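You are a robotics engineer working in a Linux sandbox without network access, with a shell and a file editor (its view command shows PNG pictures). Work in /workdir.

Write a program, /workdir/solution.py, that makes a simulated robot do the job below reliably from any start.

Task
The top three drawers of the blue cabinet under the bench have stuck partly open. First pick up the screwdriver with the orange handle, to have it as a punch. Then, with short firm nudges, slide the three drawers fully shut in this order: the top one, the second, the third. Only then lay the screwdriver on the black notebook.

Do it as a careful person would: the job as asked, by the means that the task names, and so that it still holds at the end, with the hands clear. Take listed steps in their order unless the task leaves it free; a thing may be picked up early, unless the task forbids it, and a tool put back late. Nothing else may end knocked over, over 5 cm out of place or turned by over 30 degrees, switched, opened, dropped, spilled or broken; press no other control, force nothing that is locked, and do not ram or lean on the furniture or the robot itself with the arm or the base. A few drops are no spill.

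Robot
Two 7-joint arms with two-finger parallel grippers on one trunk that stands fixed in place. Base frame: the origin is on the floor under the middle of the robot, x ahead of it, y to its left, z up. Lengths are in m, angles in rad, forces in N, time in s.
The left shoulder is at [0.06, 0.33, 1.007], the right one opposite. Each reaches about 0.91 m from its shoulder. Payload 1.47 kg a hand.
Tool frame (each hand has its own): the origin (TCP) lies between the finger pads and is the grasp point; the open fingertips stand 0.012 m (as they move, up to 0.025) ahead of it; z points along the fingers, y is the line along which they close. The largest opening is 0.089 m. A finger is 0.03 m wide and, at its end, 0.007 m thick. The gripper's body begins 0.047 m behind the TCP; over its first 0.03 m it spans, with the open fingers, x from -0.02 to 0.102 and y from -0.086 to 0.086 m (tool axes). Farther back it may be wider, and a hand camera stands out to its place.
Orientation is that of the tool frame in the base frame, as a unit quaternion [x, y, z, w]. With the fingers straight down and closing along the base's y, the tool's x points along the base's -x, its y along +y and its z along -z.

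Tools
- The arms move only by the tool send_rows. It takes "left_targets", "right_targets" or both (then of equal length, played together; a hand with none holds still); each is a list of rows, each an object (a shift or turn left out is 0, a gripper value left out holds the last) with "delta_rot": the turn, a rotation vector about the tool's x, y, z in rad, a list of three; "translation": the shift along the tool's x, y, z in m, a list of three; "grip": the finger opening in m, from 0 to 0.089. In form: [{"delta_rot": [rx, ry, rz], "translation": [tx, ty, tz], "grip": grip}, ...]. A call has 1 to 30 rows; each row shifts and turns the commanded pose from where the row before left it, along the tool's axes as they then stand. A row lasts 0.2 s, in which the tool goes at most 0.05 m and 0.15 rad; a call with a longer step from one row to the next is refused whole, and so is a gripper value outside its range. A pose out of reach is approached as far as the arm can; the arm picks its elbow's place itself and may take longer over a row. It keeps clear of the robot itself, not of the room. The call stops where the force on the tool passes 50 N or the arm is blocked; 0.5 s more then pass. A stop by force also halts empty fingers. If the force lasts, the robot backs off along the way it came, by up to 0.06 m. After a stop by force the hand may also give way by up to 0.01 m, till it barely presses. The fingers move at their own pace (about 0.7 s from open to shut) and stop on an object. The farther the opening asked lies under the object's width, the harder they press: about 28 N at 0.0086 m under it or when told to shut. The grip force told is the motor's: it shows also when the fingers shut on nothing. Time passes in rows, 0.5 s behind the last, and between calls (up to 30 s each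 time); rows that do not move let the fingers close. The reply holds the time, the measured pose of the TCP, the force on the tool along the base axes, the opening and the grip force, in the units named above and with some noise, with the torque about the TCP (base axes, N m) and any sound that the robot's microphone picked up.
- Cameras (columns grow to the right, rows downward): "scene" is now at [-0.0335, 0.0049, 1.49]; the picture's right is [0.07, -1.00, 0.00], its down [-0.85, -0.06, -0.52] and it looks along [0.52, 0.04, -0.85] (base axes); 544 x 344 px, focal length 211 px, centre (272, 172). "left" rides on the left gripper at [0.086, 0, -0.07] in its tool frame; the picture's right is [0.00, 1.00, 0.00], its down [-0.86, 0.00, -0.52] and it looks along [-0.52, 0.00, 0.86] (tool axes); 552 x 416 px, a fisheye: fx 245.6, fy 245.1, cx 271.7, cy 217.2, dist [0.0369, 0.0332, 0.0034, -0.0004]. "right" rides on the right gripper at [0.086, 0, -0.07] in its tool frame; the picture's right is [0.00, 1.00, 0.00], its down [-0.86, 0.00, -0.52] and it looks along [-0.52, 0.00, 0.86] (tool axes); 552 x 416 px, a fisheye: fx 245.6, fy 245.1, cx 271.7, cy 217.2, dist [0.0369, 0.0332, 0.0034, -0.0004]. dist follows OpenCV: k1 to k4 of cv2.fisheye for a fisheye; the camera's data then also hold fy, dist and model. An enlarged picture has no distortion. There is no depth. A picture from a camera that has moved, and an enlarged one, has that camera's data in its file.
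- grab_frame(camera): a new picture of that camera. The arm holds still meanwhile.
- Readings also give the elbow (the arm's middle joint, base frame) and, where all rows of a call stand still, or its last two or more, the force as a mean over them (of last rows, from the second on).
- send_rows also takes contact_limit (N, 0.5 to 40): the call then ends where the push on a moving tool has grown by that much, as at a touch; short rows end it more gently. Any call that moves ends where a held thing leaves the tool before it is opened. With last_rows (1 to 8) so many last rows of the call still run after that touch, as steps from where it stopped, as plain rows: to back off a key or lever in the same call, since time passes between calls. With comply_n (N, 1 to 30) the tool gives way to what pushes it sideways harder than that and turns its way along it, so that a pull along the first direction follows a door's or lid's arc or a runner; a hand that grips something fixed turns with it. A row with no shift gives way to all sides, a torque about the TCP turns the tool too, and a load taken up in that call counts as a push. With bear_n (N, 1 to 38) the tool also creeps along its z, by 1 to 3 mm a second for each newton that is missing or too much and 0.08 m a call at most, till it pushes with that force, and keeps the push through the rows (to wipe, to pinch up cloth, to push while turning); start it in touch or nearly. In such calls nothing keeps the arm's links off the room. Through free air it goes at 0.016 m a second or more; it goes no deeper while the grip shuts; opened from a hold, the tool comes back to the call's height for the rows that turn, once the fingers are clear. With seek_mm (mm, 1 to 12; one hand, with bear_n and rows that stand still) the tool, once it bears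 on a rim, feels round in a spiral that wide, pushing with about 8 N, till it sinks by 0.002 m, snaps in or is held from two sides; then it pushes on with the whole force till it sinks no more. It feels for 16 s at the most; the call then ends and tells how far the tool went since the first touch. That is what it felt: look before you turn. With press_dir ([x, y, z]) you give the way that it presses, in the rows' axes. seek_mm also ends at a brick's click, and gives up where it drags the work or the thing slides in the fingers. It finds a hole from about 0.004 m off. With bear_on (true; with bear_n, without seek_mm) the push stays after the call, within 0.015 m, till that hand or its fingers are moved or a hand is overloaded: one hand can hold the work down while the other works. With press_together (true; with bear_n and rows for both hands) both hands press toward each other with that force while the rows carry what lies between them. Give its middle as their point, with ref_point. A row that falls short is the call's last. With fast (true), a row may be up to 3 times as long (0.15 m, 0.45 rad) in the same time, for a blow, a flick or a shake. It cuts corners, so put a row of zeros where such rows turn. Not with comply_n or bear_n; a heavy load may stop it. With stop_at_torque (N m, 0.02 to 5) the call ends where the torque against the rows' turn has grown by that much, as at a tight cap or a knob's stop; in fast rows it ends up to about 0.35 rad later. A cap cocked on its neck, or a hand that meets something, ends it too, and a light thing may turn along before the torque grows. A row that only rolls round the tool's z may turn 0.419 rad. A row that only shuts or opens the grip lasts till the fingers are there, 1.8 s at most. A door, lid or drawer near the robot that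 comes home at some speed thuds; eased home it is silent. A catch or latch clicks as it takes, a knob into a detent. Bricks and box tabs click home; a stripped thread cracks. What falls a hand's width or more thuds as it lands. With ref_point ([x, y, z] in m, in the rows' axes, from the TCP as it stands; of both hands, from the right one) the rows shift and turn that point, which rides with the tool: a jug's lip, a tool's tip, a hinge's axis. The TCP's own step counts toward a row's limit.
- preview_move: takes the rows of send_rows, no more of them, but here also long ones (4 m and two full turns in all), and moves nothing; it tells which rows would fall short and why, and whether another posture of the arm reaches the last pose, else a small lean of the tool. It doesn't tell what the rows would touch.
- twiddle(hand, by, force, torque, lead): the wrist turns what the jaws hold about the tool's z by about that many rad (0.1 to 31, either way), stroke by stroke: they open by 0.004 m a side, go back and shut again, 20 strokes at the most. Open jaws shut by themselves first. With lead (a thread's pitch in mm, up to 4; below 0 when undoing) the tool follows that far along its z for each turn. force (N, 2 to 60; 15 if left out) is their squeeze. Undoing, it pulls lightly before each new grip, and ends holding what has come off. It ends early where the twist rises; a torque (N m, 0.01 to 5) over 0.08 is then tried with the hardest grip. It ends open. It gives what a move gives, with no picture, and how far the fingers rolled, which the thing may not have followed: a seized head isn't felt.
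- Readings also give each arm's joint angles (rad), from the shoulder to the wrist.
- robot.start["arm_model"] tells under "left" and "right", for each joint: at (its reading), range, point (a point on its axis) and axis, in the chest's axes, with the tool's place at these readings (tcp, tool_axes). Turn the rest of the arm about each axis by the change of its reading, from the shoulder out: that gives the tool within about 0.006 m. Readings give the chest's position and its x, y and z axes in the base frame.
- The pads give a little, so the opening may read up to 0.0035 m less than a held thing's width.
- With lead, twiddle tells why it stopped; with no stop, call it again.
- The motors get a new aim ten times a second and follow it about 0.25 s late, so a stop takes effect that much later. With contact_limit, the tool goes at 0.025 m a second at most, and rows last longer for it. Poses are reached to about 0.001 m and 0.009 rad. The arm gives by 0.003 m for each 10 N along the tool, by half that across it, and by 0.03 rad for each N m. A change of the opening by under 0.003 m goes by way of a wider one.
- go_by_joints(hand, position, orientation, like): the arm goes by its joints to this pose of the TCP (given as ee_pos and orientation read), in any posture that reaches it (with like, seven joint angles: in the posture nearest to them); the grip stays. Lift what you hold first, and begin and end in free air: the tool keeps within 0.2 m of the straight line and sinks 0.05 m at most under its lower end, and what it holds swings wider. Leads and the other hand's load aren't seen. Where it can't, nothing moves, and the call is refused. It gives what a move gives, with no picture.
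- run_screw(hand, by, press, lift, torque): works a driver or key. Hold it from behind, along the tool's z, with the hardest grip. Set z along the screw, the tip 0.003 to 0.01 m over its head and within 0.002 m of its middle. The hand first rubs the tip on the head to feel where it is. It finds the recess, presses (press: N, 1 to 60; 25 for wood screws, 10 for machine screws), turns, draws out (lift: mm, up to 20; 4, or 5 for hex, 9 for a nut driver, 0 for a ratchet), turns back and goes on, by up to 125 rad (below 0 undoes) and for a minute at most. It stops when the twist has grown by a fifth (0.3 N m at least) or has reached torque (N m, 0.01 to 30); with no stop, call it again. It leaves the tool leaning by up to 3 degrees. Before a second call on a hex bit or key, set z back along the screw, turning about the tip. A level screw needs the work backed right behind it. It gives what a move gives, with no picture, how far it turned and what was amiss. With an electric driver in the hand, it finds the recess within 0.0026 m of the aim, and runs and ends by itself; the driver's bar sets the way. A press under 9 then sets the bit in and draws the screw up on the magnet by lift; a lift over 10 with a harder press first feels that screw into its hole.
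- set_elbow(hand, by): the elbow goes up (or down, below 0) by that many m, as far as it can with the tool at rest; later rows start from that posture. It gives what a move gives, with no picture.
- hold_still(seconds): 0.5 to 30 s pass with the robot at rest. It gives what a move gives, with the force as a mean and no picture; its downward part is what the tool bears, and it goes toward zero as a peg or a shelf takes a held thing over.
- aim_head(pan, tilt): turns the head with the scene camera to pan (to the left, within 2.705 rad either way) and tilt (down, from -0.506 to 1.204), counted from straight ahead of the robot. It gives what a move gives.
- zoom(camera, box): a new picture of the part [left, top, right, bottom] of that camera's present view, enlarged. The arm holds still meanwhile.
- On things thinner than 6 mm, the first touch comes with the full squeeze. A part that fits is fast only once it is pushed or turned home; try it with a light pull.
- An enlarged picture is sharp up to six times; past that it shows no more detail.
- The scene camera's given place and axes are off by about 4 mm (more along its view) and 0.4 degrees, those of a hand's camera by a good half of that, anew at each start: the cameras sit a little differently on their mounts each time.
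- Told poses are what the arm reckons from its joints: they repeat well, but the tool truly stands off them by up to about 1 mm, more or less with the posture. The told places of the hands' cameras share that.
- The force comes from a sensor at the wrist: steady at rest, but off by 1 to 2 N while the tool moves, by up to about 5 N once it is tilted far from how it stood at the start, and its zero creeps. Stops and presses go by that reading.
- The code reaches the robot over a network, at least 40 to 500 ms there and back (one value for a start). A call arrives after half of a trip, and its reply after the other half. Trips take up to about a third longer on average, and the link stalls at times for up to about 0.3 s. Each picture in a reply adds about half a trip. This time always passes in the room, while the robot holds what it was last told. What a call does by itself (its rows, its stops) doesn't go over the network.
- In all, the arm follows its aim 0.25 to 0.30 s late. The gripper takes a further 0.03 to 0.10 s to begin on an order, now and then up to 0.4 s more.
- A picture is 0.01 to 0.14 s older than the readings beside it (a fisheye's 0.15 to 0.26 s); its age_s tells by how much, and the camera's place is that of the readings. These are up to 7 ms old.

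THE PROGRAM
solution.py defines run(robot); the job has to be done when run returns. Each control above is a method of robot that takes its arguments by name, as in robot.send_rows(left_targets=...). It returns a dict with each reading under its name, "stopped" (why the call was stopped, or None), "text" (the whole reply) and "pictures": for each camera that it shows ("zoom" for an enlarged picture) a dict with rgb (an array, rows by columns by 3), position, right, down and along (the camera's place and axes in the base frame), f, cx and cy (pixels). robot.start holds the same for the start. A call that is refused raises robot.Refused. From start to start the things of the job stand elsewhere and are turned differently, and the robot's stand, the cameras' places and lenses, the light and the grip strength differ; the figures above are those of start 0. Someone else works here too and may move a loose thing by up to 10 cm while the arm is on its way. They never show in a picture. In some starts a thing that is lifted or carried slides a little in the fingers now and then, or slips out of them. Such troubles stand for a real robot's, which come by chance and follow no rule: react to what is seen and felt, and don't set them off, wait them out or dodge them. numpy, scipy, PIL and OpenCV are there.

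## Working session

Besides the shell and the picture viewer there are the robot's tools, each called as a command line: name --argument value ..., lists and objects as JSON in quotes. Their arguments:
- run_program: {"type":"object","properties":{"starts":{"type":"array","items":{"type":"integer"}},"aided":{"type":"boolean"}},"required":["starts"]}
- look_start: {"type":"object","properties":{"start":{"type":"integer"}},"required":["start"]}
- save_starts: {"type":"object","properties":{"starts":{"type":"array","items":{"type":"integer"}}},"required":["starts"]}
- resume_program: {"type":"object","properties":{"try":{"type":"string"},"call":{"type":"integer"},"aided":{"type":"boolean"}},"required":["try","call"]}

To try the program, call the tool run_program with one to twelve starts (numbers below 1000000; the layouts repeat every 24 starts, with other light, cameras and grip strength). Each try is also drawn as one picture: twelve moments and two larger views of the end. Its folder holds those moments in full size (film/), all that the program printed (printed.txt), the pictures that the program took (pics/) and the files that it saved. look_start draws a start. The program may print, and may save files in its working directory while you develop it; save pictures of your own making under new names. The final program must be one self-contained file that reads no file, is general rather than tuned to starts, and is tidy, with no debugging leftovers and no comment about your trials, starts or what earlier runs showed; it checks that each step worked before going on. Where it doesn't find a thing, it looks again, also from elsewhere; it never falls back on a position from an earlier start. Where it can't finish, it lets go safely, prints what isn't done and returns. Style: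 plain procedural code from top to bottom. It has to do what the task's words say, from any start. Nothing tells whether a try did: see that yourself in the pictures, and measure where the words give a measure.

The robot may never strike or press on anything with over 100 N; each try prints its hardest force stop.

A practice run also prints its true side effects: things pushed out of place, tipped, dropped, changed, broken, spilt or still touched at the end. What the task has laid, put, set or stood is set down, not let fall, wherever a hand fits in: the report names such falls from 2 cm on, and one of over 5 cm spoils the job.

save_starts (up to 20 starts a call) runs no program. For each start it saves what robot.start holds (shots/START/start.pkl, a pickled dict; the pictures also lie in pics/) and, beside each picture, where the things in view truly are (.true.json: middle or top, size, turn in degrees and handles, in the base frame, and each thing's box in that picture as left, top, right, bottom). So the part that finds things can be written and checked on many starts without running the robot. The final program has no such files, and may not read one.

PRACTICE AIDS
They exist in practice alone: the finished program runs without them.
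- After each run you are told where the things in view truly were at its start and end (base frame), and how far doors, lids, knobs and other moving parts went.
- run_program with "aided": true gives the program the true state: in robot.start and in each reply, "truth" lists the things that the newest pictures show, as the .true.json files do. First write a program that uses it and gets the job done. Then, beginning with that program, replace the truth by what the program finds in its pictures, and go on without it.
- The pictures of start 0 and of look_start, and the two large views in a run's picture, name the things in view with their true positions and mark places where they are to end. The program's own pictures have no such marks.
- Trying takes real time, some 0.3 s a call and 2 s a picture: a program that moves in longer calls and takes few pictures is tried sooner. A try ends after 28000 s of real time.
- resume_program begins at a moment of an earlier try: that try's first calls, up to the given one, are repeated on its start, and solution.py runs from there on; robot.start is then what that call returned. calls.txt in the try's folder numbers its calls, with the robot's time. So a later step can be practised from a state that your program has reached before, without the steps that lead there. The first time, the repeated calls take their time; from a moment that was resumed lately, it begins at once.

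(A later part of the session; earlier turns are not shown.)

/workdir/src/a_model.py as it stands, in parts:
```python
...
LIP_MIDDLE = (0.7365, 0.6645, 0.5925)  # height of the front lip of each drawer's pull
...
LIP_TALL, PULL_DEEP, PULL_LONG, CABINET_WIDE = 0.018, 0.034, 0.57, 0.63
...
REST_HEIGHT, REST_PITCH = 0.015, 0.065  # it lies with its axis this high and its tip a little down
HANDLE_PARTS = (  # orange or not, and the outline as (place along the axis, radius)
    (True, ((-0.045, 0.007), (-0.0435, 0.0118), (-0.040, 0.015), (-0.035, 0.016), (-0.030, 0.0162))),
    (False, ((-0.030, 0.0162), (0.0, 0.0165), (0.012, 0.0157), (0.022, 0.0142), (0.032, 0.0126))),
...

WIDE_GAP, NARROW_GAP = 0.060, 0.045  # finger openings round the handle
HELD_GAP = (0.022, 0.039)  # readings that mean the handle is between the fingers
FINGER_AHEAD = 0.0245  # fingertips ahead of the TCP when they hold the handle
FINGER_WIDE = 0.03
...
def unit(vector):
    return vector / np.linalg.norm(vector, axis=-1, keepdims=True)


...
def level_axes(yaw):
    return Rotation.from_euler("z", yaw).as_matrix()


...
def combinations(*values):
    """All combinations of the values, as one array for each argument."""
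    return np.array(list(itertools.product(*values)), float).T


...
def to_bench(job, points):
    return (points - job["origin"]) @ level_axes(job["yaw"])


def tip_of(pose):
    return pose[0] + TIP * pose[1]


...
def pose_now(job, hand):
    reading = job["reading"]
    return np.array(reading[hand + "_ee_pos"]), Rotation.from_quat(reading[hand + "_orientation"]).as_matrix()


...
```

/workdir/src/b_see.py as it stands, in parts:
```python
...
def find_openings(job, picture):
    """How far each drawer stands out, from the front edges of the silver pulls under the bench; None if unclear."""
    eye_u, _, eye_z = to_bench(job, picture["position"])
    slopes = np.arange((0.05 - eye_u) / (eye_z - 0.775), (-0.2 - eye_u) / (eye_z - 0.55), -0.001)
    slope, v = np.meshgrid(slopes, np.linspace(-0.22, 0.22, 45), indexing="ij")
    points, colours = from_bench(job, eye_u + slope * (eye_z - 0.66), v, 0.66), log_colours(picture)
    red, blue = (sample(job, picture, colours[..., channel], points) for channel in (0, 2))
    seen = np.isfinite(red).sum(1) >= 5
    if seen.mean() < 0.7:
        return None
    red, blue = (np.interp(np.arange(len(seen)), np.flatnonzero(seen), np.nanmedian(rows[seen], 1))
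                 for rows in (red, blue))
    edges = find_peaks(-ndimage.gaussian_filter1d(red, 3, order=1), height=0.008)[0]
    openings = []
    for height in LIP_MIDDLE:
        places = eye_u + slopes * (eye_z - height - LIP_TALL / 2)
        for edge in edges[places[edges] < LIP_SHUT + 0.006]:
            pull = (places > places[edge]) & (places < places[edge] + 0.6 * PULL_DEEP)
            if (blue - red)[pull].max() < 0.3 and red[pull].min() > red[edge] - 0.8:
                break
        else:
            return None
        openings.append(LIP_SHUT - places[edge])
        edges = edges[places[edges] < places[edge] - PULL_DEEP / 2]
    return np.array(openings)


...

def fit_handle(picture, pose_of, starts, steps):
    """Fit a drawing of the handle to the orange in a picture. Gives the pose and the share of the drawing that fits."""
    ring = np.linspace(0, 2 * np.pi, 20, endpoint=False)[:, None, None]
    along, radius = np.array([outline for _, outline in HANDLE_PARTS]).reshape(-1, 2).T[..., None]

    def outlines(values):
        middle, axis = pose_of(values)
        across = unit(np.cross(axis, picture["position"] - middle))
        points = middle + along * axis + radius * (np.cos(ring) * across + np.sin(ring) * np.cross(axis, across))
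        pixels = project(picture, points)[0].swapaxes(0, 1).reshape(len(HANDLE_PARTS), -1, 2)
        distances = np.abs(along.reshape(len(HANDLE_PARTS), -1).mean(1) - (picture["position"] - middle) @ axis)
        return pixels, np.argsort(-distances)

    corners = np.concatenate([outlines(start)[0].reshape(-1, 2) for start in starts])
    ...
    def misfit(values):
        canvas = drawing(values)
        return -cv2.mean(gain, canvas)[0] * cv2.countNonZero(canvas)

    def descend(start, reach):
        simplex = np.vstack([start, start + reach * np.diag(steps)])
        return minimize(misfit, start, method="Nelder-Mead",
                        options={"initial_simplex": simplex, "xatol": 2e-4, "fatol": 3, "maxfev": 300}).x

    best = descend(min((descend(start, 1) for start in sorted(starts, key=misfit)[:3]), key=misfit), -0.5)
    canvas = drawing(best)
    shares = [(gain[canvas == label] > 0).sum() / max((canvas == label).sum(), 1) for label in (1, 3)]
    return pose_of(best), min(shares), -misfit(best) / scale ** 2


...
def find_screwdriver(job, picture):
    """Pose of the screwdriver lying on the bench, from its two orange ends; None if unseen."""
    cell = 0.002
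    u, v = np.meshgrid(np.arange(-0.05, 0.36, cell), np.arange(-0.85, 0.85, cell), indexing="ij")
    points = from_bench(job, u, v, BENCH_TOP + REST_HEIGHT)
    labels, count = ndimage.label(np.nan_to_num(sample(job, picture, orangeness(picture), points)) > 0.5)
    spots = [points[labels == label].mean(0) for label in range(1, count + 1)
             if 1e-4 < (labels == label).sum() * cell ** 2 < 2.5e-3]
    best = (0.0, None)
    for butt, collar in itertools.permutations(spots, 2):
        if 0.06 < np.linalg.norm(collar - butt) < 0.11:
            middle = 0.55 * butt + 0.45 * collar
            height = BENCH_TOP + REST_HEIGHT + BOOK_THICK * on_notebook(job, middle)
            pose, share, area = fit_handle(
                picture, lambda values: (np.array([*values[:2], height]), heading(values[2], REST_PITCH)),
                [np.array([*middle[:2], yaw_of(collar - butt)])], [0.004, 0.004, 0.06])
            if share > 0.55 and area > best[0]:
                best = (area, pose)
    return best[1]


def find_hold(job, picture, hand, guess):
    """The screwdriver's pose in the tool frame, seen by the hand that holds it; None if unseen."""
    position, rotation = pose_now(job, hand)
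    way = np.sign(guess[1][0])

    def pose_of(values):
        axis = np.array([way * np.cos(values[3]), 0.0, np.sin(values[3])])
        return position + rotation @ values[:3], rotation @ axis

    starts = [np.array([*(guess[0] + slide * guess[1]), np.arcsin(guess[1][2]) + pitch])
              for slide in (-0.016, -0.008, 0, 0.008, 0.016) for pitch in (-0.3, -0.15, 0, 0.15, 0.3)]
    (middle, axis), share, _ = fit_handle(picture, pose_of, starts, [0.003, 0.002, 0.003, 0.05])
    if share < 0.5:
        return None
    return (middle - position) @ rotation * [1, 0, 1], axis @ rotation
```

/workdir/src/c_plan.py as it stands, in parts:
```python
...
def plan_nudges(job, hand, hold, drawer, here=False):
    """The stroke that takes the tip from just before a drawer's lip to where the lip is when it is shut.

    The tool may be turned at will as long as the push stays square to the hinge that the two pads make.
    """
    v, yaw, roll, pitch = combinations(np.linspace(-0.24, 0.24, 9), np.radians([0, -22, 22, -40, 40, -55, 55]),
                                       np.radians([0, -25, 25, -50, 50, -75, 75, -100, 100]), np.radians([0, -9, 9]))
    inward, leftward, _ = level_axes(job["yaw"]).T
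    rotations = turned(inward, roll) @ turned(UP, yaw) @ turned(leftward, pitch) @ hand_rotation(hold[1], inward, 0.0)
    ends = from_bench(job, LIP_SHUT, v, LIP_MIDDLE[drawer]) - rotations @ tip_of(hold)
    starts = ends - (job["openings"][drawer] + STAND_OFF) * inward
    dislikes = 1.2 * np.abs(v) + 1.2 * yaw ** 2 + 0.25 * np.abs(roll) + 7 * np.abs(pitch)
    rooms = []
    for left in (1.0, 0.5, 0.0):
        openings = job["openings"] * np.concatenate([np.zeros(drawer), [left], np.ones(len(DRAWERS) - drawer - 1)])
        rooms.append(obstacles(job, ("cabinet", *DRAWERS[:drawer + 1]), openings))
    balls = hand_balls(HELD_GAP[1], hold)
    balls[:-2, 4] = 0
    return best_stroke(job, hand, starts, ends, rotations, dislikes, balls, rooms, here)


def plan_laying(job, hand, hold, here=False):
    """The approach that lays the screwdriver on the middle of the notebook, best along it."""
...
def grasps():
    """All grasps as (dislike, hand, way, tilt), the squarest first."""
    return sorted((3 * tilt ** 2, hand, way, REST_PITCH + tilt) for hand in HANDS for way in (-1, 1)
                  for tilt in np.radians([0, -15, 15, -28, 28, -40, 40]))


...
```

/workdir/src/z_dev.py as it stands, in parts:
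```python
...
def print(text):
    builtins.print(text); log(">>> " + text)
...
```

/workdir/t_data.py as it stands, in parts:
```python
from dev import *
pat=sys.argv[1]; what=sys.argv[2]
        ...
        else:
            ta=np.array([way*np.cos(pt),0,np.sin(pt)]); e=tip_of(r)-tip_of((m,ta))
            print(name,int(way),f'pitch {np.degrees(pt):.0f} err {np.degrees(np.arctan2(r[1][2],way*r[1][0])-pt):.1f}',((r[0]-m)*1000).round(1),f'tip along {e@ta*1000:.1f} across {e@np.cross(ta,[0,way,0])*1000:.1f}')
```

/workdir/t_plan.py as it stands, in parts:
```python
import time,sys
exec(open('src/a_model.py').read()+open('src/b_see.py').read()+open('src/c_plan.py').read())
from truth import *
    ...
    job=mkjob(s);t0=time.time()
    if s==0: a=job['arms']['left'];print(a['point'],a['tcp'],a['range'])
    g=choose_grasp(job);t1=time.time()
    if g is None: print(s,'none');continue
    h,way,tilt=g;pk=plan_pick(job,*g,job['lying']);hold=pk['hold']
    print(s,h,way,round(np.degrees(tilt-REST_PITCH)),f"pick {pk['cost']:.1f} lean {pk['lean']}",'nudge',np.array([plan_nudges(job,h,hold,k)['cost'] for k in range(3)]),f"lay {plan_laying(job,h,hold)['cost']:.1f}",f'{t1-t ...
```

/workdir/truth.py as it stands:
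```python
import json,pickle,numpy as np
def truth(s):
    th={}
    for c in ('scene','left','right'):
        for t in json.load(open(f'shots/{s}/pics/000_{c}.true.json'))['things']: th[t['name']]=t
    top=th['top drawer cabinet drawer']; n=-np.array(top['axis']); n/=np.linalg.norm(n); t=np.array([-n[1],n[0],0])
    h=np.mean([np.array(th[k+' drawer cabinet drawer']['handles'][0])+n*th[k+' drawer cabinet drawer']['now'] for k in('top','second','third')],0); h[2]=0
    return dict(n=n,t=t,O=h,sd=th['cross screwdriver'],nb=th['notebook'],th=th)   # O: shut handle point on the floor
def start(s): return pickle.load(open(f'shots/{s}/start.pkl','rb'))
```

```bash
cd /workdir && python3 - <<'E'
s=open('src/a_model.py').read()
a=s.index('    (True, ((-0.045'); b=s.index(')\n\nWIDE_GAP')
s=s[:a]+'''    (True, ((-0.045, 0.0088), (-0.0435, 0.0116), (-0.040, 0.0152), (-0.035, 0.0158), (-0.0284, 0.0164))),
    (False, ((-0.0284, 0.0164), (-0.012, 0.0163), (0.004, 0.0164), (0.018, 0.0148), (0.0322, 0.0118))),
    (True, ((0.0322, 0.0118), (0.046, 0.0128), (0.0518, 0.013), (0.0553, 0.0112), (0.0568, 0.0058))),
'''+s[b:]
open('src/a_model.py','w').write(s)
s=open('src/b_see.py').read()
s=s.replace('''def fit_handle(picture, pose_of, starts, steps):
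    """Fit a drawing of the handle to the orange in a picture. Gives the pose and the share of the drawing that fits."""
''','''def fit_handle(picture, pose_of, starts, steps):
    """Fit a drawing of the handle to the orange in a picture.

    Gives the pose, the shares of the drawn butt and collar that lie on orange, and the area that fits.
    """
''').replace('''    return pose_of(best), min(shares), -misfit(best) / scale ** 2''','''    return pose_of(best), shares, -misfit(best) / scale ** 2''')
s=s.replace('''if 1e-4 < (labels == label).sum() * cell ** 2 < 2.5e-3]''','''if 5e-5 < (labels == label).sum() * cell ** 2 < 4e-3]''').replace("if 0.06 < np.linalg.norm(collar - butt) < 0.11:","if 0.055 < np.linalg.norm(collar - butt) < 0.12:")
s=s.replace("pose, share, area = fit_handle(","pose, shares, area = fit_handle(").replace("if share > 0.55 and area > best[0]:","if min(shares) > 0.35 and max(shares) > 0.7 and area > best[0]:")
a=s.index('def find_hold')
s=s[:a]+'''def find_hold(job, picture, hand, guess):
    """The screwdriver's pose in the tool frame, seen by the hand that holds it; None if unseen."""
    position, rotation = pose_now(job, hand)
    way = np.sign(guess[1][0])

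    def pose_of(values):
        axis = unit(np.array([way * np.cos(values[3]), values[4], np.sin(values[3])]))
        return position + rotation @ values[:3], rotation @ axis

    starts = [np.array([*(guess[0] + slide * guess[1]), np.arcsin(guess[1][2]) + pitch, guess[1][1]])
              for slide in (-0.016, -0.008, 0, 0.008, 0.016) for pitch in np.linspace(-0.6, 0.6, 9)]
    (middle, axis), shares, area = fit_handle(picture, pose_of, starts, [0.003, 0.002, 0.003, 0.05, 0.02])
    global DBG; DBG=(np.round(shares,2),round(area))
    if max(shares) < 0.75:
        return None
    return (middle - position) @ rotation * [1, 0, 1], axis @ rotation
'''
open('src/b_see.py','w').write(s)
s=open('t_data.py').read()
s=s.replace("ta=np.array([way*np.cos(pt),0,np.sin(pt)])","ta=unit(np.array([way*np.cos(pt),a[1],np.sin(pt)]))").replace("*1000:.1f}')\n","*1000:.1f} side {e[1]*1000:.1f} ({tip_of((m,ta))[1]*1000:.1f})',DBG)\n")
open('t_data.py','w').write(s)
E
cat > dev.py.new <<'E'
E
rm dev.py.new; sed -i 's/^from dev import \*$/exec(open("dev.py").read())/' t_data.py; time python3 t_data.py '011*,012*' hold | cut -c5-; python3 t_data.py '011*,012*' sd
```

```text
11/004_see_hold 1 pitch 19 err -1.1 [ 0.5  0.1 -3.2] tip along -0.6 across -6.2 side 1.8 (-1.2) (array([0.97, 0.99]), 4373)
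11/005_see_hold 1 pitch 19 err 0.2 [ 0.6 -0.7 -2.6] tip along -0.3 across -2.1 side 1.1 (0.1) (array([0.97, 0.99]), 4302)
11/006_see_hold 1 pitch 18 err 0.3 [ 0.5 -0.2 -2.6] tip along -0.3 across -1.7 side 2.1 (-0.4) (array([0.97, 0.99]), 4292)
11/007_see_hold 1 pitch 17 err 1.0 [ 0.6 -0.5 -2.8] tip along -0.3 across -0.0 side 2.1 (-0.2) (array([0.97, 0.99]), 4259)
11/008_see_hold 1 pitch 18 err 0.7 [-0.2 -0.3 -2.4] tip along -1.0 across -0.2 side 0.4 (1.3) (array([0.97, 1.  ]), 4253)
11/009_see_hold 1 pitch 17 err 0.1 [ 0.3  0.  -2.4] tip along -0.4 across -2.1 side 0.7 (1.0) (array([0.93, 0.99]), 4290)
11/010_see_hold 1 pitch 16 err 0.4 [-0.1  0.2 -2. ] tip along -0.6 across -1.0 side -1.0 (6.6) (array([0.93, 0.99]), 4261)
11/011_see_hold 1 pitch 14 err 1.7 [-0.7 -0.7 -2.4] tip along -1.4 across 2.4 side -0.7 (7.4) (array([0.86, 0.99]), 4160)
11/012_see_hold 1 pitch 14 err 0.4 [-0.7 -0.8 -1.5] tip along -1.1 across -0.3 side 1.0 (7.7) (array([0.77, 0.99]), 4013)
11/016_see_hold 1 pitch 27 err 0.2 [ 0.4  0.4 -1.7] tip along -0.4 across -1.0 side -0.2 (0.7) (array([0.77, 0.98]), 3380)
11/017_see_hold 1 pitch 26 err 1.4 [-0.9  0.1 -1.7] tip along -1.6 across 2.8 side -1.9 (3.0) (array([0.91, 0.99]), 3665)
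11/018_see_hold 1 pitch 25 err 0.5 [ 0.6  0.1 -3.2] tip along -0.9 across -1.8 side -2.3 (2.9) (array([0.94, 0.99]), 3853)
11/019_see_hold 1 pitch 26 err -0.3 [ 0.   0.5 -2.5] tip along -1.1 across -3.0 side -1.2 (0.6) (array([0.94, 0.99]), 3868)
11/020_see_hold 1 pitch 25 err -0.0 [ 0.4  0.1 -1.9] tip along -0.5 across -2.0 side 1.5 (-3.5) (array([0.95, 1.  ]), 3880)
11/021_see_hold 1 pitch 25 err 0.4 [-0.6  0.3 -2.2] tip along -1.5 across -0.7 side -2.4 (-1.9) (array([0.93, 0.99]), 3813)
11/022_see_hold 1 pitch 24 err 0.7 [-0.3  0.4 -2.7] tip along -1.4 across -0.5 side -1.2 (-2.8) (array([0.94, 0.98]), 3816)
11/024_see_hold 1 pitch 38 err -0.3 [ 0.2  0.1 -2.7] tip along -1.5 across -3.0 side -0.6 (0.9) (array([0.92, 0.99]), 3457)
11/025_see_hold 1 pitch 37 err -0.2 [ 0.2  0.  -2.7] tip along -1.5 across -3.0 side -0.5 (0.5) (array([0.86, 0.99]), 3266)
11/026_see_hold 1 pitch 38 err -0.6 [-0.1  0.4 -1.7] tip along -1.1 across -2.8 side -1.6 (2.1) (array([0.93, 0.99]), 3470)
11/027_see_hold 1 pitch 35 err -0.2 [-0.2 -0.1 -2.6] tip along -1.6 across -2.6 side -0.4 (0.7) (array([0.79, 0.94]), 3020)
11/029_see_hold 1 pitch 39 err 0.4 [ 0.3 -0.2 -3.3] tip along -1.8 across -1.5 side -0.5 (-0.5) (array([0.83, 0.98]), 3127)
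11/030_see_hold 1 pitch 39 err 0.0 [ 0.2  0.4 -2.4] tip along -1.3 across -2.0 side -2.4 (2.3) (array([0.94, 0.99]), 3383)
11/031_see_hold 1 pitch 37 err 0.6 [ 0.5 -0.1 -3.3] tip along -1.6 across -1.3 side 0.6 (-1.6) (array([0.79, 0.98]), 3028)
11/033_see_hold 1 pitch 48 err -0.6 [ 1.2 -0.3 -4.4] tip along -2.5 across -5.5 side -2.2 (1.7) (array([0.88, 0.95]), 3013)
11/034_see_hold 1 pitch 50 err -1.6 [-0.3 -0.1 -2.6] tip along -2.2 across -5.8 side -1.3 (1.7) (array([0.83, 0.96]), 2877)
11/037_see_hold 1 pitch 51 err -2.7 [-0.4  0.4 -3.2] tip along -2.9 across -9.2 side -0.3 (-0.4) (array([0.86, 0.99]), 3056)
0/004_see_hold 1 pitch 19 err -0.1 [ 1.  -1.3 -2.2] tip along 0.3 across -2.7 side 1.0 (0.5) (array([0.96, 0.99]), 4286)
0/005_see_hold 1 pitch 18 err 1.3 [ 1.  -0.6 -2.4] tip along 0.2 across 1.1 side -1.3 (2.6) (array([0.98, 0.99]), 4320)
0/006_see_hold 1 pitch 18 err -0.3 [ 2.  -0.2 -1.5] tip along 1.4 across -2.9 side -1.8 (2.4) (array([0.94, 0.99]), 4190)
0/007_see_hold 1 pitch 19 err -1.2 [ 2.6 -0.9 -1.1] tip along 2.1 across -5.4 side 0.3 (0.5) (array([0.94, 0.99]), 4230)
0/008_see_hold 1 pitch 17 err 0.0 [ 2.1 -1.3 -1.3] tip along 1.7 across -1.8 side 1.6 (0.1) (array([0.93, 0.99]), 4255)
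0/009_see_hold 1 pitch 17 err -0.3 [ 2.4 -0.5 -0.6] tip along 2.1 across -2.0 side 0.8 (0.6) (array([0.93, 0.99]), 4238)
0/010_see_hold 1 pitch 17 err -0.0 [ 1.5 -0.4 -0.3] tip along 1.3 across -0.7 side -0.4 (2.2) (array([0.91, 0.99]), 4186)
0/011_see_hold 1 pitch 17 err -0.3 [ 1.6 -1.6 -0.1] tip along 1.5 across -1.5 side -0.4 (2.0) (array([0.92, 0.99]), 4193)
0/012_see_hold 1 pitch 16 err 0.2 [ 1.6 -0.5 -0.3] tip along 1.5 across -0.3 side -1.0 (2.6) (array([0.91, 0.98]), 4157)
0/013_see_hold 1 pitch 16 err -0.4 [ 1.8 -0.6 -0.4] tip along 1.6 across -1.9 side -1.4 (3.4) (array([0.89, 0.99]), 4217)
0/014_see_hold 1 pitch 15 err 0.3 [ 1.6 -0.6 -0.6] tip along 1.4 across 0.0 side 0.2 (2.2) (array([0.9 , 0.99]), 4216)
0/015_see_hold 1 pitch 14 err 0.6 [ 1.9 -0.2 -0.9] tip along 1.6 across 0.2 side -1.8 (4.1) (array([0.81, 0.99]), 4077)
0/016_see_hold 1 pitch 15 err -0.3 [ 1.6 -0.7 -0.1] tip along 1.5 across -1.5 side 0.1 (2.3) (array([0.77, 0.99]), 4059)
0/017_see_hold 1 pitch 14 err -0.1 [ 1.6 -1.  -0.4] tip along 1.4 across -1.0 side -0.2 (3.3) (array([0.77, 0.98]), 4021)
0/020_see_hold 1 pitch 13 err -0.9 [ 1.7 -0.8 -1.2] tip along 1.3 across -3.9 side -1.7 (4.3) (array([0.96, 0.98]), 4574)
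14/004_see_hold 1 pitch 44 err -0.0 [ 0.8  0.1 -1.5] tip along -0.4 across -1.8 side 0.8 (0.5) (array([0.98, 0.99]), 3692)
14/005_see_hold 1 pitch 43 err 0.1 [ 0.6  0.1 -1.2] tip along -0.4 across -1.0 side 1.4 (0.4) (array([0.99, 0.98]), 3670)
14/006_see_hold 1 pitch 44 err -2.7 [ 0.7  0.3 -1.8] tip along -0.9 across -9.2 side 0.2 (1.5) (array([0.96, 0.98]), 3552)
14/007_see_hold 1 pitch 42 err -1.4 [ 0.7  0.3 -2.1] tip along -0.9 across -6.0 side 1.1 (1.2) (array([0.95, 0.98]), 3506)
14/008_see_hold 1 pitch 42 err -1.2 [ 1.4 -0.3 -1.4] tip along 0.0 across -5.4 side 1.6 (0.8) (array([0.93, 0.98]), 3473)
14/009_see_hold 1 pitch 42 err -1.9 [ 1.2 -0.  -1.3] tip along 0.0 across -7.0 side 0.9 (1.2) (array([0.93, 0.98]), 3436)
14/010_see_hold 1 pitch 44 err -1.9 [ 0.6 -0.4 -1.2] tip along -0.5 across -6.4 side 0.4 (-2.1) (array([0.93, 0.98]), 3438)
14/011_see_hold 1 pitch 51 err -2.1 [ 0.8  0.1 -0.5] tip along 0.0 across -6.8 side -1.4 (-3.2) (array([0.86, 0.97]), 3073)
14/012_see_hold 1 pitch 60 err -2.8 [ 0.4  0.6 -0.2] tip along -0.2 across -8.3 side -1.0 (-0.3) (array([0.83, 0.95]), 2964)
14/013_see_hold 1 pitch 62 err -2.9 [ 0.4 -0.1 -0.2] tip along -0.2 across -8.4 side -0.7 (-1.8) (array([0.82, 0.95]), 2865)
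14/014_see_hold 1 pitch 90 err -1.0 [ 1.2 -0.2 -1.3] tip along -1.4 across -4.0 side 0.1 (2.2) (array([0.98, 0.91]), 4997)
14/015_see_hold -1 pitch 78 err -7.2 [ 4.1 -0.7 -2.4] tip along -4.5 across -16.3 side -3.4 (1.6) (array([0.96, 0.61]), 5701)
14/016_see_hold -1 pitch 72 err -19.0 [-0.  -0.3 -6.5] tip along -14.8 across -53.3 side -0.7 (3.9) (array([0.94, 0.  ]), 5535)
14/017_see_hold -1 pitch 72 err -19.3 [ 0.2 -0.3 -6.7] tip along -15.3 across -54.0 side -1.5 (3.8) (array([0.94, 0.  ]), 5544)
14/019_see_hold -1 pitch 67 err -25.5 [-3.4  0.6 -9.6] tip along -24.4 across -74.0 side 24.6 (0.3) (array([0.94, 0.  ]), 5345)
14/020_see_hold -1 pitch 66 err -10.8 [ 2.4  0.1 -2.9] tip along -6.5 across -28.7 side 2.5 (-1.1) (array([0.92, 0.  ]), 5154)
14/022_see_hold -1 pitch 67 err -25.6 [-3.6  0.2 -9.2] tip along -24.6 across -74.1 side 27.5 (1.1) (array([0.94, 0.  ]), 5314)
14/023_see_hold -1 pitch 67 err -10.8 [ 3.6  0.2 -3.8] tip along -7.7 across -27.9 side -1.0 (1.1) (array([0.91, 0.  ]), 5126)
14/025_see_hold -1 pitch 66 err -25.3 [ -3.2   1.4 -10.1] tip along -23.7 across -74.2 side 15.9 (1.3) (array([0.93, 0.  ]), 5252)
14/026_see_hold -1 pitch 67 err -24.6 [-2.7  0.7 -8.3] tip along -21.9 across -71.1 side 19.5 (-0.2) (array([0.95, 0.  ]), 5327)
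14/028_see_hold -1 pitch 67 err -24.9 [-3.8  0.4 -8.6] tip along -23.8 across -72.3 side 30.9 (-1.2) (array([0.95, 0.  ]), 5414)
14/029_see_hold -1 pitch 67 err -9.3 [ 3.1 -0.  -2.7] tip along -5.9 across -23.8 side 4.9 (-1.1) (array([0.92, 0.  ]), 5142)
14/031_see_hold -1 pitch 67 err -22.7 [-1.7  0.4 -8.3] tip along -19.8 across -65.6 side 14.0 (0.1) (array([0.93, 0.  ]), 5330)
14/032_see_hold -1 pitch 67 err -26.4 [-3.5  0.6 -9.9] tip along -25.3 across -76.7 side 21.1 (-0.3) (array([0.94, 0.  ]), 5394)
14/034_see_hold -1 pitch 67 err -9.0 [ 3.4  0.7 -2.3] tip along -5.4 across -22.6 side 4.6 (0.3) (array([0.92, 0.  ]), 5139)
14/035_see_hold -1 pitch 67 err -26.3 [-3.3  0.7 -9.8] tip along -25.1 across -76.5 side 20.1 (0.2) (array([0.94, 0.  ]), 5291)
14/037_see_hold -1 pitch 67 err -14.0 [ 0.9  0.3 -3.8] tip along -8.5 across -38.8 side -0.6 (0.2) (array([0.93, 0.  ]), 5215)
14/038_see_hold -1 pitch 67 err -26.8 [-4.3 -0.2 -8.3] tip along -27.5 across -76.4 side 39.3 (-1.0) (array([0.96, 0.  ]), 5451)
14/040_see_hold -1 pitch 66 err -6.9 [ 3.6  0.2 -2.2] tip along -4.7 across -16.7 side 4.4 (-2.5) (array([0.92, 0.  ]), 5015)
14/041_see_hold -1 pitch 67 err -13.0 [ 2.4  0.2 -3.5] tip along -8.8 across -34.7 side 14.2 (-1.6) (array([0.91, 0.  ]), 5070)
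2/008_see_hold 1 pitch 19 err -0.9 [-0.7  0.8  0.2] tip along -0.7 across -2.1 side 1.6 (-7.2) (array([0.84, 0.99]), 3557)
2/009_see_hold 1 pitch 18 err -0.2 [0.  0.6 0.4] tip along 0.1 across -0.3 side 3.9 (-10.1) (array([0.88, 0.98]), 3607)
2/010_see_hold 1 pitch 19 err -0.2 [-1.  -0.2  0.6] tip along -0.8 across 0.2 side 3.7 (-8.7) (array([0.94, 0.99]), 3716)
2/011_see_hold 1 pitch 18 err -0.0 [-1.1  0.1  0.8] tip along -0.8 across 1.1 side 1.4 (-5.7) (array([0.92, 1.  ]), 3706)
2/012_see_hold 1 pitch 18 err -0.6 [-1.2  0.4  1. ] tip along -0.8 across -0.3 side 1.6 (-5.6) (array([0.93, 0.99]), 3689)
2/013_see_hold 1 pitch 20 err 0.1 [-0.7  0.3  1.5] tip along -0.2 across 1.8 side 3.2 (-6.0) (array([0.81, 0.99]), 3422)
2/014_see_hold 1 pitch 20 err 0.7 [-1.  -0.2  1.2] tip along -0.5 across 3.5 side 1.5 (-6.8) (array([0.82, 0.99]), 3391)
2/015_see_hold 1 pitch 21 err 0.5 [-1.  -0.3  1.4] tip along -0.5 across 3.0 side 3.5 (-9.8) (array([0.83, 0.98]), 3352)
2/016_see_hold 1 pitch 20 err 1.7 [-0.7  0.4  1. ] tip along -0.4 across 5.8 side -0.9 (-6.5) (array([0.83, 0.99]), 3383)
2/017_see_hold 1 pitch 32 err 1.8 [-0.2 -0.3 -0.3] tip along -0.4 across 4.8 side 0.4 (0.4) (array([0.77, 0.95]), 2802)
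2/018_see_hold 1 pitch 32 err 2.2 [-0.4  0.  -1. ] tip along -1.1 across 5.5 side 0.4 (0.1) (array([0.77, 0.97]), 2934)
2/019_see_hold 1 pitch 32 err 1.8 [ 0.2  0.3 -0.8] tip along -0.4 across 4.3 side 0.5 (0.6) (array([0.75, 0.97]), 2884)
2/020_see_hold 1 pitch 31 err 0.9 [ 0.4 -0.1 -0.7] tip along -0.1 across 1.6 side 1.3 (-0.3) (array([0.77, 0.95]), 2956)
2/021_see_hold 1 pitch 29 err 0.8 [-0.7  0.6 -0.3] tip along -0.8 across 2.2 side 0.3 (1.1) (array([0.76, 0.96]), 2981)
2/022_see_hold 1 pitch 28 err 1.9 [ 0.   0.2 -0.5] tip along -0.3 across 4.8 side 0.7 (0.8) (array([0.77, 0.96]), 3009)
2/025_see_hold 1 pitch 35 err -1.6 [-0.4 -1.2  0.5] tip along -0.1 across -3.7 side -2.6 (2.2) (array([0.82, 0.99]), 3124)
3/005_see_hold -1 pitch -36 err 0.7 [-0.1  0.1  4. ] tip along -2.3 across 5.3 side 0.4 (-0.7) (array([0.97, 0.93]), 3227)
3/006_see_hold -1 pitch -38 err 1.9 [0.6 0.2 3.9] tip along -2.9 across 8.0 side 0.4 (-1.0) (array([0.93, 0.93]), 3088)
3/007_see_hold -1 pitch -37 err 1.1 [0.6 0.2 4.8] tip along -3.4 across 6.7 side 0.8 (-0.8) (array([0.91, 0.92]), 2985)
3/011_see_hold 1 pitch 19 err 0.2 [1.1 0.  3. ] tip along 2.0 across 3.0 side 2.1 (-1.3) (array([0.96, 0.99]), 3703)
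3/012_see_hold 1 pitch 18 err 0.9 [ 0.8 -0.4  3. ] tip along 1.6 across 5.1 side 1.9 (-1.3) (array([0.97, 0.99]), 3752)
3/013_see_hold 1 pitch 16 err 0.4 [-0.4 -0.4  2. ] tip along 0.2 across 3.2 side 2.2 (-0.8) (array([0.97, 0.99]), 3873)
3/014_see_hold 1 pitch 8 err -0.1 [-0.1  0.4  2.5] tip along 0.3 across 2.1 side 0.4 (1.1) (array([0.95, 0.98]), 4151)
3/015_see_hold 1 pitch 3 err 0.6 [-0.6 -0.5  2.7] tip along -0.5 across 4.5 side 3.1 (-1.2) (array([0.94, 0.97]), 4317)
3/016_see_hold 1 pitch -4 err 0.0 [-0.1  0.1  3.1] tip along -0.3 across 3.2 side 0.0 (3.7) (array([0.91, 0.96]), 4563)
3/017_see_hold 1 pitch -17 err -0.1 [-1.2 -0.1  3.2] tip along -2.2 across 2.5 side -5.3 (15.0) (array([0.46, 0.95]), 4932)
3/018_see_hold 1 pitch -16 err -1.4 [-0.3 -0.6  3.9] tip along -1.5 across -0.2 side 1.9 (14.9) (array([0.73, 0.94]), 4987)
7/007_see_hold 1 pitch 19 err -0.1 [-1.5 -0.1 -0.3] tip along -1.6 across -0.2 side -4.3 (0.4) (array([0.87, 0.98]), 3947)
7/008_see_hold 1 pitch 19 err -0.2 [-1.5  0.4  0.1] tip along -1.4 across 0.1 side -3.1 (-0.2) (array([0.89, 0.99]), 4012)
7/009_see_hold 1 pitch 19 err 1.1 [-0.1  0.   0.3] tip along -0.0 across 3.5 side -3.6 (-0.6) (array([0.7 , 0.98]), 3513)
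7/010_see_hold 1 pitch 17 err 0.6 [-0.   0.6  0.7] tip along 0.1 across 2.3 side -2.8 (-5.4) (array([0.72, 0.98]), 3703)
7/011_see_hold 1 pitch 14 err 1.5 [-0.6  0.8  0.6] tip along -0.6 across 4.8 side -3.5 (-8.7) (array([0.73, 0.99]), 3825)
7/012_see_hold 1 pitch 14 err 1.7 [-1.2  0.2  0.5] tip along -1.1 across 5.5 side -2.0 (-9.8) (array([0.69, 0.98]), 3766)
7/014_see_hold 1 pitch 15 err 1.2 [-0.2 -0.3  0.4] tip along -0.1 across 3.6 side -1.2 (-6.7) (array([0.68, 0.98]), 3659)
7/015_see_hold 1 pitch 14 err 0.9 [-0.8  0.2  1.1] tip along -0.6 across 3.7 side -2.6 (-7.3) (array([0.71, 0.98]), 3776)
7/016_see_hold 1 pitch 14 err 1.1 [-0.8  0.3  1.3] tip along -0.5 across 4.4 side -2.7 (-7.4) (array([0.71, 0.98]), 3795)
7/018_see_hold 1 pitch 14 err 0.5 [-0.6 -0.1  1.1] tip along -0.4 across 2.5 side -1.8 (-3.8) (array([0.75, 0.99]), 3866)
7/019_see_hold 1 pitch 14 err -0.4 [-0.6 -0.1  1.3] tip along -0.3 across 0.4 side -0.9 (-3.5) (array([0.89, 0.98]), 4195)
7/020_see_hold 1 pitch 12 err 0.2 [-0.9 -0.2  0.8] tip along -0.7 across 1.5 side -3.1 (-4.4) (array([0.9 , 0.98]), 4197)
7/021_see_hold 1 pitch 13 err 0.5 [-1.1 -0.7  1.3] tip along -0.8 across 3.0 side -0.6 (-6.6) (array([0.83, 0.98]), 4079)
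7/022_see_hold 1 pitch 12 err 0.6 [-0.8  0.5  0.7] tip along -0.7 across 2.5 side -2.3 (-7.6) (array([0.68, 0.98]), 3893)
7/023_see_hold 1 pitch 12 err 1.0 [-0.9  0.6  1. ] tip along -0.8 across 4.0 side -2.5 (-7.8) (array([0.67, 0.99]), 3887)
7/025_see_hold 1 pitch 11 err 1.1 [-1.1 -0.3  1.4] tip along -0.8 across 4.5 side -1.1 (-6.9) (array([0.71, 0.99]), 3978)
7/026_see_hold 1 pitch 12 err 0.5 [-0.9 -0.   1.7] tip along -0.6 across 3.2 side 0.0 (-9.6) (array([0.69, 0.98]), 3879)
7/027_see_hold 1 pitch 12 err 0.6 [-1.1 -0.2  1.6] tip along -0.7 across 3.4 side -0.7 (-9.4) (array([0.66, 0.98]), 3883)
7/029_see_hold 1 pitch 11 err 0.2 [-0.9  0.4  1.5] tip along -0.6 across 2.3 side -1.7 (-6.3) (array([0.69, 0.98]), 3910)
7/030_see_hold 1 pitch 13 err -0.8 [-0.9  0.4  1.7] tip along -0.6 across -0.3 side -1.6 (-6.3) (array([0.68, 0.98]), 3918)
7/032_see_hold 1 pitch 12 err 0.6 [-1.6 -0.1  1. ] tip along -1.3 across 2.9 side -2.1 (-4.8) (array([0.67, 0.99]), 3929)
7/033_see_hold 1 pitch 11 err 1.4 [-2.   0.4  1.3] tip along -1.8 across 5.6 side -1.2 (-6.0) (array([0.51, 0.97]), 3473)
7/034_see_hold 1 pitch 10 err 2.0 [-1.5  0.5  0.9] tip along -1.4 across 6.6 side -1.4 (-6.6) (array([0.49, 0.96]), 3470)
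7/036_see_hold 1 pitch 12 err 1.2 [-1.4  0.9  1. ] tip along -1.3 across 4.7 side -0.8 (-6.1) (array([0.56, 0.96]), 3563)
7/037_see_hold 1 pitch 11 err 1.3 [-1.8  0.3  1.5] tip along -1.5 across 5.4 side -0.7 (-5.6) (array([0.57, 0.97]), 3572)
7/039_see_hold 1 pitch 11 err 2.3 [-1.6 -0.1  1.4] tip along -1.4 across 8.1 side 0.2 (-5.0) (array([0.55, 0.97]), 3532)
7/040_see_hold 1 pitch 12 err 1.5 [-1.8  0.4  1.7] tip along -1.4 across 6.1 side 0.7 (-5.0) (array([0.55, 0.97]), 3525)
012/2/004_overview None [[0.711, -0.085, 0.915]]
012/2/006_pick_up [-4.108 -1.244  0.   ] -0.4
012/3/019_overview None [[0.259, 0.205, 0.022]]
012/3/020_overview None [[0.259, 0.205, 0.022]]
012/3/021_overview None [[0.26, 0.205, 0.022]]
012/3/022_overview None [[0.26, 0.206, 0.022]]
012/3/023_overview None [[0.26, 0.206, 0.022]]
012/3/024_overview None [[0.26, 0.206, 0.022]]
012/3/025_overview None [[0.261, 0.206, 0.022]]
real	0m25.827s
user	0m25.217s
sys	0m0.626s
```

```bash
cd /workdir && python3 - <<'E'
s=open('src/b_see.py').read()
s=s.replace("    global DBG; DBG=(np.round(shares,2),round(area))\n","").replace("(middle, axis), shares, area = fit_handle(picture, pose_of, starts, [0.003","(middle, axis), shares, _ = fit_handle(picture, pose_of, starts, [0.003")
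s=s.replace("edges = edges[places[edges] < places[edge] - PULL_DEEP / 2]","edges = edges[places[edges] < places[edge] - 0.6 * PULL_DEEP]")
open('src/b_see.py','w').write(s)
s=open('t_data.py').read().replace(",DBG)",")"); open('t_data.py','w').write(s)
s=open('src/c_plan.py').read()
s=s.replace('''    The tool may be turned at will as long as the push stays square to the hinge that the two pads make.
    """
    v, yaw, roll, pitch = combinations(np.linspace(-0.24, 0.24, 9), np.radians([0, -22, 22, -40, 40, -55, 55]),
                                       np.radians([0, -25, 25, -50, 50, -75, 75, -100, 100]), np.radians([0, -9, 9]))
''','''    The two pads make a hinge about which the handle turns easily. So the push should have no lever about it,
    and it had best stand upright, so that a turn about it cannot take the tip over or under the lip.
    """
    v, yaw, roll, pitch = combinations(np.linspace(-0.24, 0.24, 9), np.radians([0, -15, 15, -30, 30, -45, 45]),
                                       np.radians([0, -25, 25, -50, 50, -70, 70, -90, 90, -110, 110]),
                                       np.radians([0, -9, 9]))
''').replace("dislikes = 1.2 * np.abs(v) + 1.2 * yaw ** 2 + 0.25 * np.abs(roll) + 7 * np.abs(pitch)","dislikes = np.abs(v) + 3 * yaw ** 2 + 1.5 * np.cos(roll) ** 2 + 7 * np.abs(pitch)")
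s=s.replace("sorted((3 * tilt ** 2, hand","sorted((7 * tilt ** 2, hand")
open('src/c_plan.py','w').write(s)
s=open('t_plan.py').read()
a=s.index("    print(s,h,way")
s=s[:a]+'''    def desc(k):
        r=plan_nudges(job,h,hold,k)
        if 'index' not in r: return 'none'
        R=level_axes(job['yaw']).T@r['rotation']; a=R@hold[1]
        return f"{r['cost']:.1f}(hz{abs(R[2,1]):.2f} side{np.degrees(np.arcsin(R[0,1])):.0f} lev{np.degrees(np.cross(a,R[:,1])[0]):.0f} v{to_bench(job,r['end']+r['rotation']@tip_of(hold))[1]:.2f})"
    print(s,h,way,round(np.degrees(tilt-REST_PITCH)),f"pick {pk['cost']:.1f} lean {pk['lean']}",*map(desc,range(3)),f"lay {plan_laying(job,h,hold)['cost']:.1f}",f'{t1-t0:.1f}s')
'''
s=s.replace("    if s==0: a=job['arms']['left'];print(a['point'],a['tcp'],a['range'])\n","")
open('t_plan.py','w').write(s)
E
python3 t_data.py '011*,012*' open; time python3 t_plan.py
```

```text
012/0/018_overview [0.01  0.001 0.002] [ 0. -0. -0.] [-0.25   0.052  1.25 ]
012/0/022_overview [ 0.009 -0.002 -0.   ] [ 0. -0. -0.] [-0.249  0.051  1.249]
012/3/020_overview [0.041 0.038 0.071] [0.043 0.1   0.12 ] [-0.25   0.22   1.169]
0 right 1 15 pick 0.2 lean 0.0 0.0(hz1.00 side0 lev0 v0.00) 0.0(hz1.00 side0 lev0 v0.00) 0.1(hz1.00 side0 lev0 v0.12) lay 0.2 6.2s
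1 left 1 28 pick 0.4 lean 0.0 0.2(hz0.94 side0 lev-0 v0.00) 0.6(hz0.91 side-15 lev0 v0.00) 1.2(hz0.81 side-30 lev0 v0.00) lay 0.2 10.2s
2 right 1 0 pick 4.3 lean 0.17 0.3(hz0.97 side-15 lev-0 v-0.06) 1.1(hz0.87 side-30 lev-0 v-0.24) 0.1(hz1.00 side0 lev-0 v-0.12) lay 2.5 6.3s
3 right -1 -40 pick 0.4 lean 0.0 none none none lay 4.6 0.8s
4 right 1 0 pick 0.3 lean 0.0 0.4(hz0.97 side15 lev-0 v0.00) 1.2(hz0.81 side30 lev0 v-0.00) 0.2(hz1.00 side0 lev-0 v-0.24) lay 1.5 8.6s
5 right 1 15 pick 0.2 lean 0.0 0.3(hz1.00 side0 lev-0 v-0.24) 1.1(hz0.87 side-30 lev-0 v-0.24) 0.2(hz1.00 side0 lev-0 v-0.24) lay 0.4 11.6s
6 right -1 -28 pick 1.0 lean 0.0 1.9(hz0.97 side15 lev-9 v0.00) 1.7(hz0.91 side15 lev-9 v0.00) 1.5(hz0.94 side0 lev-9 v0.00) lay inf 2.4s
7 right 1 15 pick 0.2 lean 0.0 1.0(hz0.81 side30 lev0 v0.00) 3.2(hz0.91 side15 lev-9 v-0.24) 0.3(hz1.00 side0 lev-0 v-0.24) lay 0.2 8.1s
8 left -1 -15 pick 0.2 lean 0.0 0.4(hz0.97 side-15 lev0 v0.18) 1.8(hz0.74 side-15 lev0 v0.06) 1.3(hz0.94 side0 lev-0 v0.18) lay 0.2 11.6s
9 right 1 0 pick 0.3 lean 0.0 0.4(hz0.97 side15 lev-0 v0.00) 1.2(hz0.81 side30 lev0 v-0.00) 0.2(hz1.00 side0 lev-0 v-0.24) lay 1.2 10.0s
10 right 1 15 pick 0.2 lean 0.0 0.4(hz0.91 side15 lev0 v0.00) 1.7(hz0.94 side0 lev-0 v-0.24) 0.4(hz0.97 side15 lev-0 v-0.18) lay 0.2 8.3s
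11 right 1 15 pick 0.2 lean 0.0 0.3(hz1.00 side0 lev-0 v-0.24) 1.1(hz0.87 side-30 lev-0 v-0.24) 0.2(hz1.00 side0 lev-0 v-0.24) lay 1.0 12.5s
12 right -1 0 pick 0.3 lean 0.0 0.3(hz0.97 side-15 lev0 v0.00) 1.2(hz0.81 side-30 lev0 v0.00) 0.2(hz1.00 side0 lev0 v-0.18) lay 0.3 4.3s
13 left -1 -15 pick 0.2 lean 0.0 0.3(hz0.97 side-15 lev0 v0.06) 1.7(hz0.74 side-15 lev0 v-0.00) 1.2(hz0.94 side0 lev-0 v0.24) lay 0.2 10.9s
14 right 1 0 pick 0.3 lean 0.0 0.0(hz1.00 side0 lev-0 v0.00) 0.2(hz0.97 side-15 lev-0 v0.00) 0.0(hz1.00 side0 lev-0 v0.00) lay inf 7.5s
15 left 1 15 pick 0.2 lean 0.0 0.0(hz1.00 side-0 lev0 v-0.00) 0.0(hz1.00 side-0 lev0 v-0.00) 0.0(hz1.00 side-0 lev0 v-0.00) lay 0.7 7.1s
16 right 1 28 pick 0.2 lean 0.0 0.8(hz0.87 side30 lev0 v0.00) 2.3(hz0.91 side15 lev-0 v-0.24) 0.5(hz0.94 side0 lev-0 v-0.24) lay 0.5 8.4s
17 right 1 0 pick 0.3 lean 0.0 0.3(hz0.97 side-15 lev-0 v-0.12) 1.2(hz0.81 side30 lev0 v0.00) 0.2(hz1.00 side0 lev-0 v-0.18) lay 0.3 5.3s
18 left 1 0 pick 2.3 lean 0.17 0.1(hz1.00 side0 lev-0 v0.12) 0.4(hz0.97 side15 lev-0 v0.18) 0.6(hz0.91 side15 lev-0 v0.24) lay 0.1 13.3s
19 right 1 15 pick 0.4 lean 0.0 0.4(hz0.94 side-0 lev0 v-0.18) 0.6(hz0.91 side15 lev0 v-0.18) 0.7(hz0.91 side15 lev0 v-0.18) lay 2.5 10.7s
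20 right 1 28 pick 0.7 lean 0.0 0.2(hz0.94 side0 lev-0 v0.00) 0.4(hz1.00 side0 lev-0 v-0.24) 0.2(hz1.00 side0 lev-0 v-0.24) lay 3.5 8.8s
21 right -1 15 pick 0.2 lean 0.0 0.4(hz0.91 side-15 lev-0 v0.00) 2.1(hz0.94 side0 lev9 v-0.24) 0.4(hz0.97 side-15 lev0 v-0.18) lay 0.3 14.7s
22 left -1 -15 pick 3.3 lean -0.17 0.3(hz0.94 side-0 lev-0 v0.06) 0.6(hz0.77 side-0 lev0 v-0.00) 0.2(hz1.00 side-0 lev-0 v0.12) lay 0.0 1.6s
23 right 1 15 pick 2.1 lean -0.17 0.3(hz0.94 side0 lev0 v-0.00) 1.0(hz0.81 side30 lev0 v0.00) 0.2(hz1.00 side0 lev-0 v-0.24) lay 0.0 4.8s
real	3m33.869s
user	3m19.289s
sys	0m14.090s
```

```bash
cd /workdir && python3 - <<'E'
s=open('src/b_see.py').read()
s=s.replace("""    openings = []
    for height in LIP_MIDDLE:""","""    edges, openings = edges[red[edges] > red.max() - 1.7], []
    for height in LIP_MIDDLE:""")
open('src/b_see.py','w').write(s)
E
python3 t_data.py '011*,012*' open; cat t_see.py | head -40; cat runs/012_start3/calls.txt | sed -n 1,200p | cut -c1-150 | tail -32
```

```text
012/0/018_overview [0.01  0.001 0.002] [ 0. -0. -0.] [-0.25   0.052  1.25 ]
012/0/022_overview [ 0.009 -0.002 -0.   ] [ 0. -0. -0.] [-0.249  0.051  1.249]
import time,sys
exec(open('src/a_model.py').read()+open('src/b_see.py').read())
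from truth import *
np.set_printoptions(precision=3,suppress=True,linewidth=170)
def mkjob(d): return dict(reading=d,arms={h:build_arm(d,h) for h in HANDS},holder=None,hold=None,book=None,openings=np.array([.08,.1,.12]))
if __name__=='__main__':
  for s in (range(24) if len(sys.argv)<2 else map(int,sys.argv[1:])):
    d=start(s);T=truth(s);job=mkjob(d);pics=[d['pictures'][h] for h in HANDS]
    t0=time.time();ok=find_bench(job,pics);t1=time.time()
    e=job['origin']-T['O']; out=f"{s:2d} {ok} du {e@T['n']:.4f} dv {e@T['t']:.3f} dyaw {np.degrees(job['yaw']-yaw_of(T['n'])):.2f}"
    for p in pics:
        o=find_openings(job,p); out+=f" |{to_bench(job,p['position'])[0]:.2f} {None if o is None else ((o-[.08,.1,.12])*1000).round()}"
        if o is not None: ok=centre_cabinet(job,p,o[0]); out+=f" {'' if ok else 'X'}{(job['origin']-T['O'])@T['t']*1000:.0f}"
        b=find_notebook(job,p); out+=' nb '+('-' if b is None else f"{((b[0]-T['nb']['centre'])[:2]*1000).round()} {(np.degrees(b[1])-T['nb']['yaw'])%180-90:.0f}")
        c=find_screwdriver(job,p); out+=' sd '+('-' if c is None else f"{((c[0]-T['sd']['handles'][0])[:2]*1000).round()} {np.degrees(wrap(yaw_of(c[1])-np.radians(T['sd']['yaw']))):.0f}")
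    print(out,f'{t1-t0:.1f} {time.time()-t1:.1f}')
52 88.8 s go_by_joints
53 89.8 s go_by_joints
54 89.8 s grab_frame
55 91.7 s go_by_joints
56 93.4 s go_by_joints
57 95.0 s go_by_joints
58 95.1 s grab_frame
59 96.4 s hold_still
60 96.5 s grab_frame
61 97.8 s hold_still
62 98.6 s send_rows
63 100.5 s go_by_joints
64 102.5 s go_by_joints
65 103.7 s go_by_joints
66 106.0 s go_by_joints
67 106.0 s grab_frame
68 110.1 s go_by_joints
69 110.2 s grab_frame
70 112.9 s go_by_joints
71 114.6 s go_by_joints
72 114.7 s grab_frame
73 118.1 s go_by_joints
74 118.2 s grab_frame
75 121.2 s go_by_joints
76 121.3 s grab_frame
77 125.5 s go_by_joints
78 128.6 s go_by_joints
79 131.0 s go_by_joints
80 131.1 s grab_frame
81 134.8 s go_by_joints
82 137.3 s go_by_joints
83 137.3 s grab_frame
```

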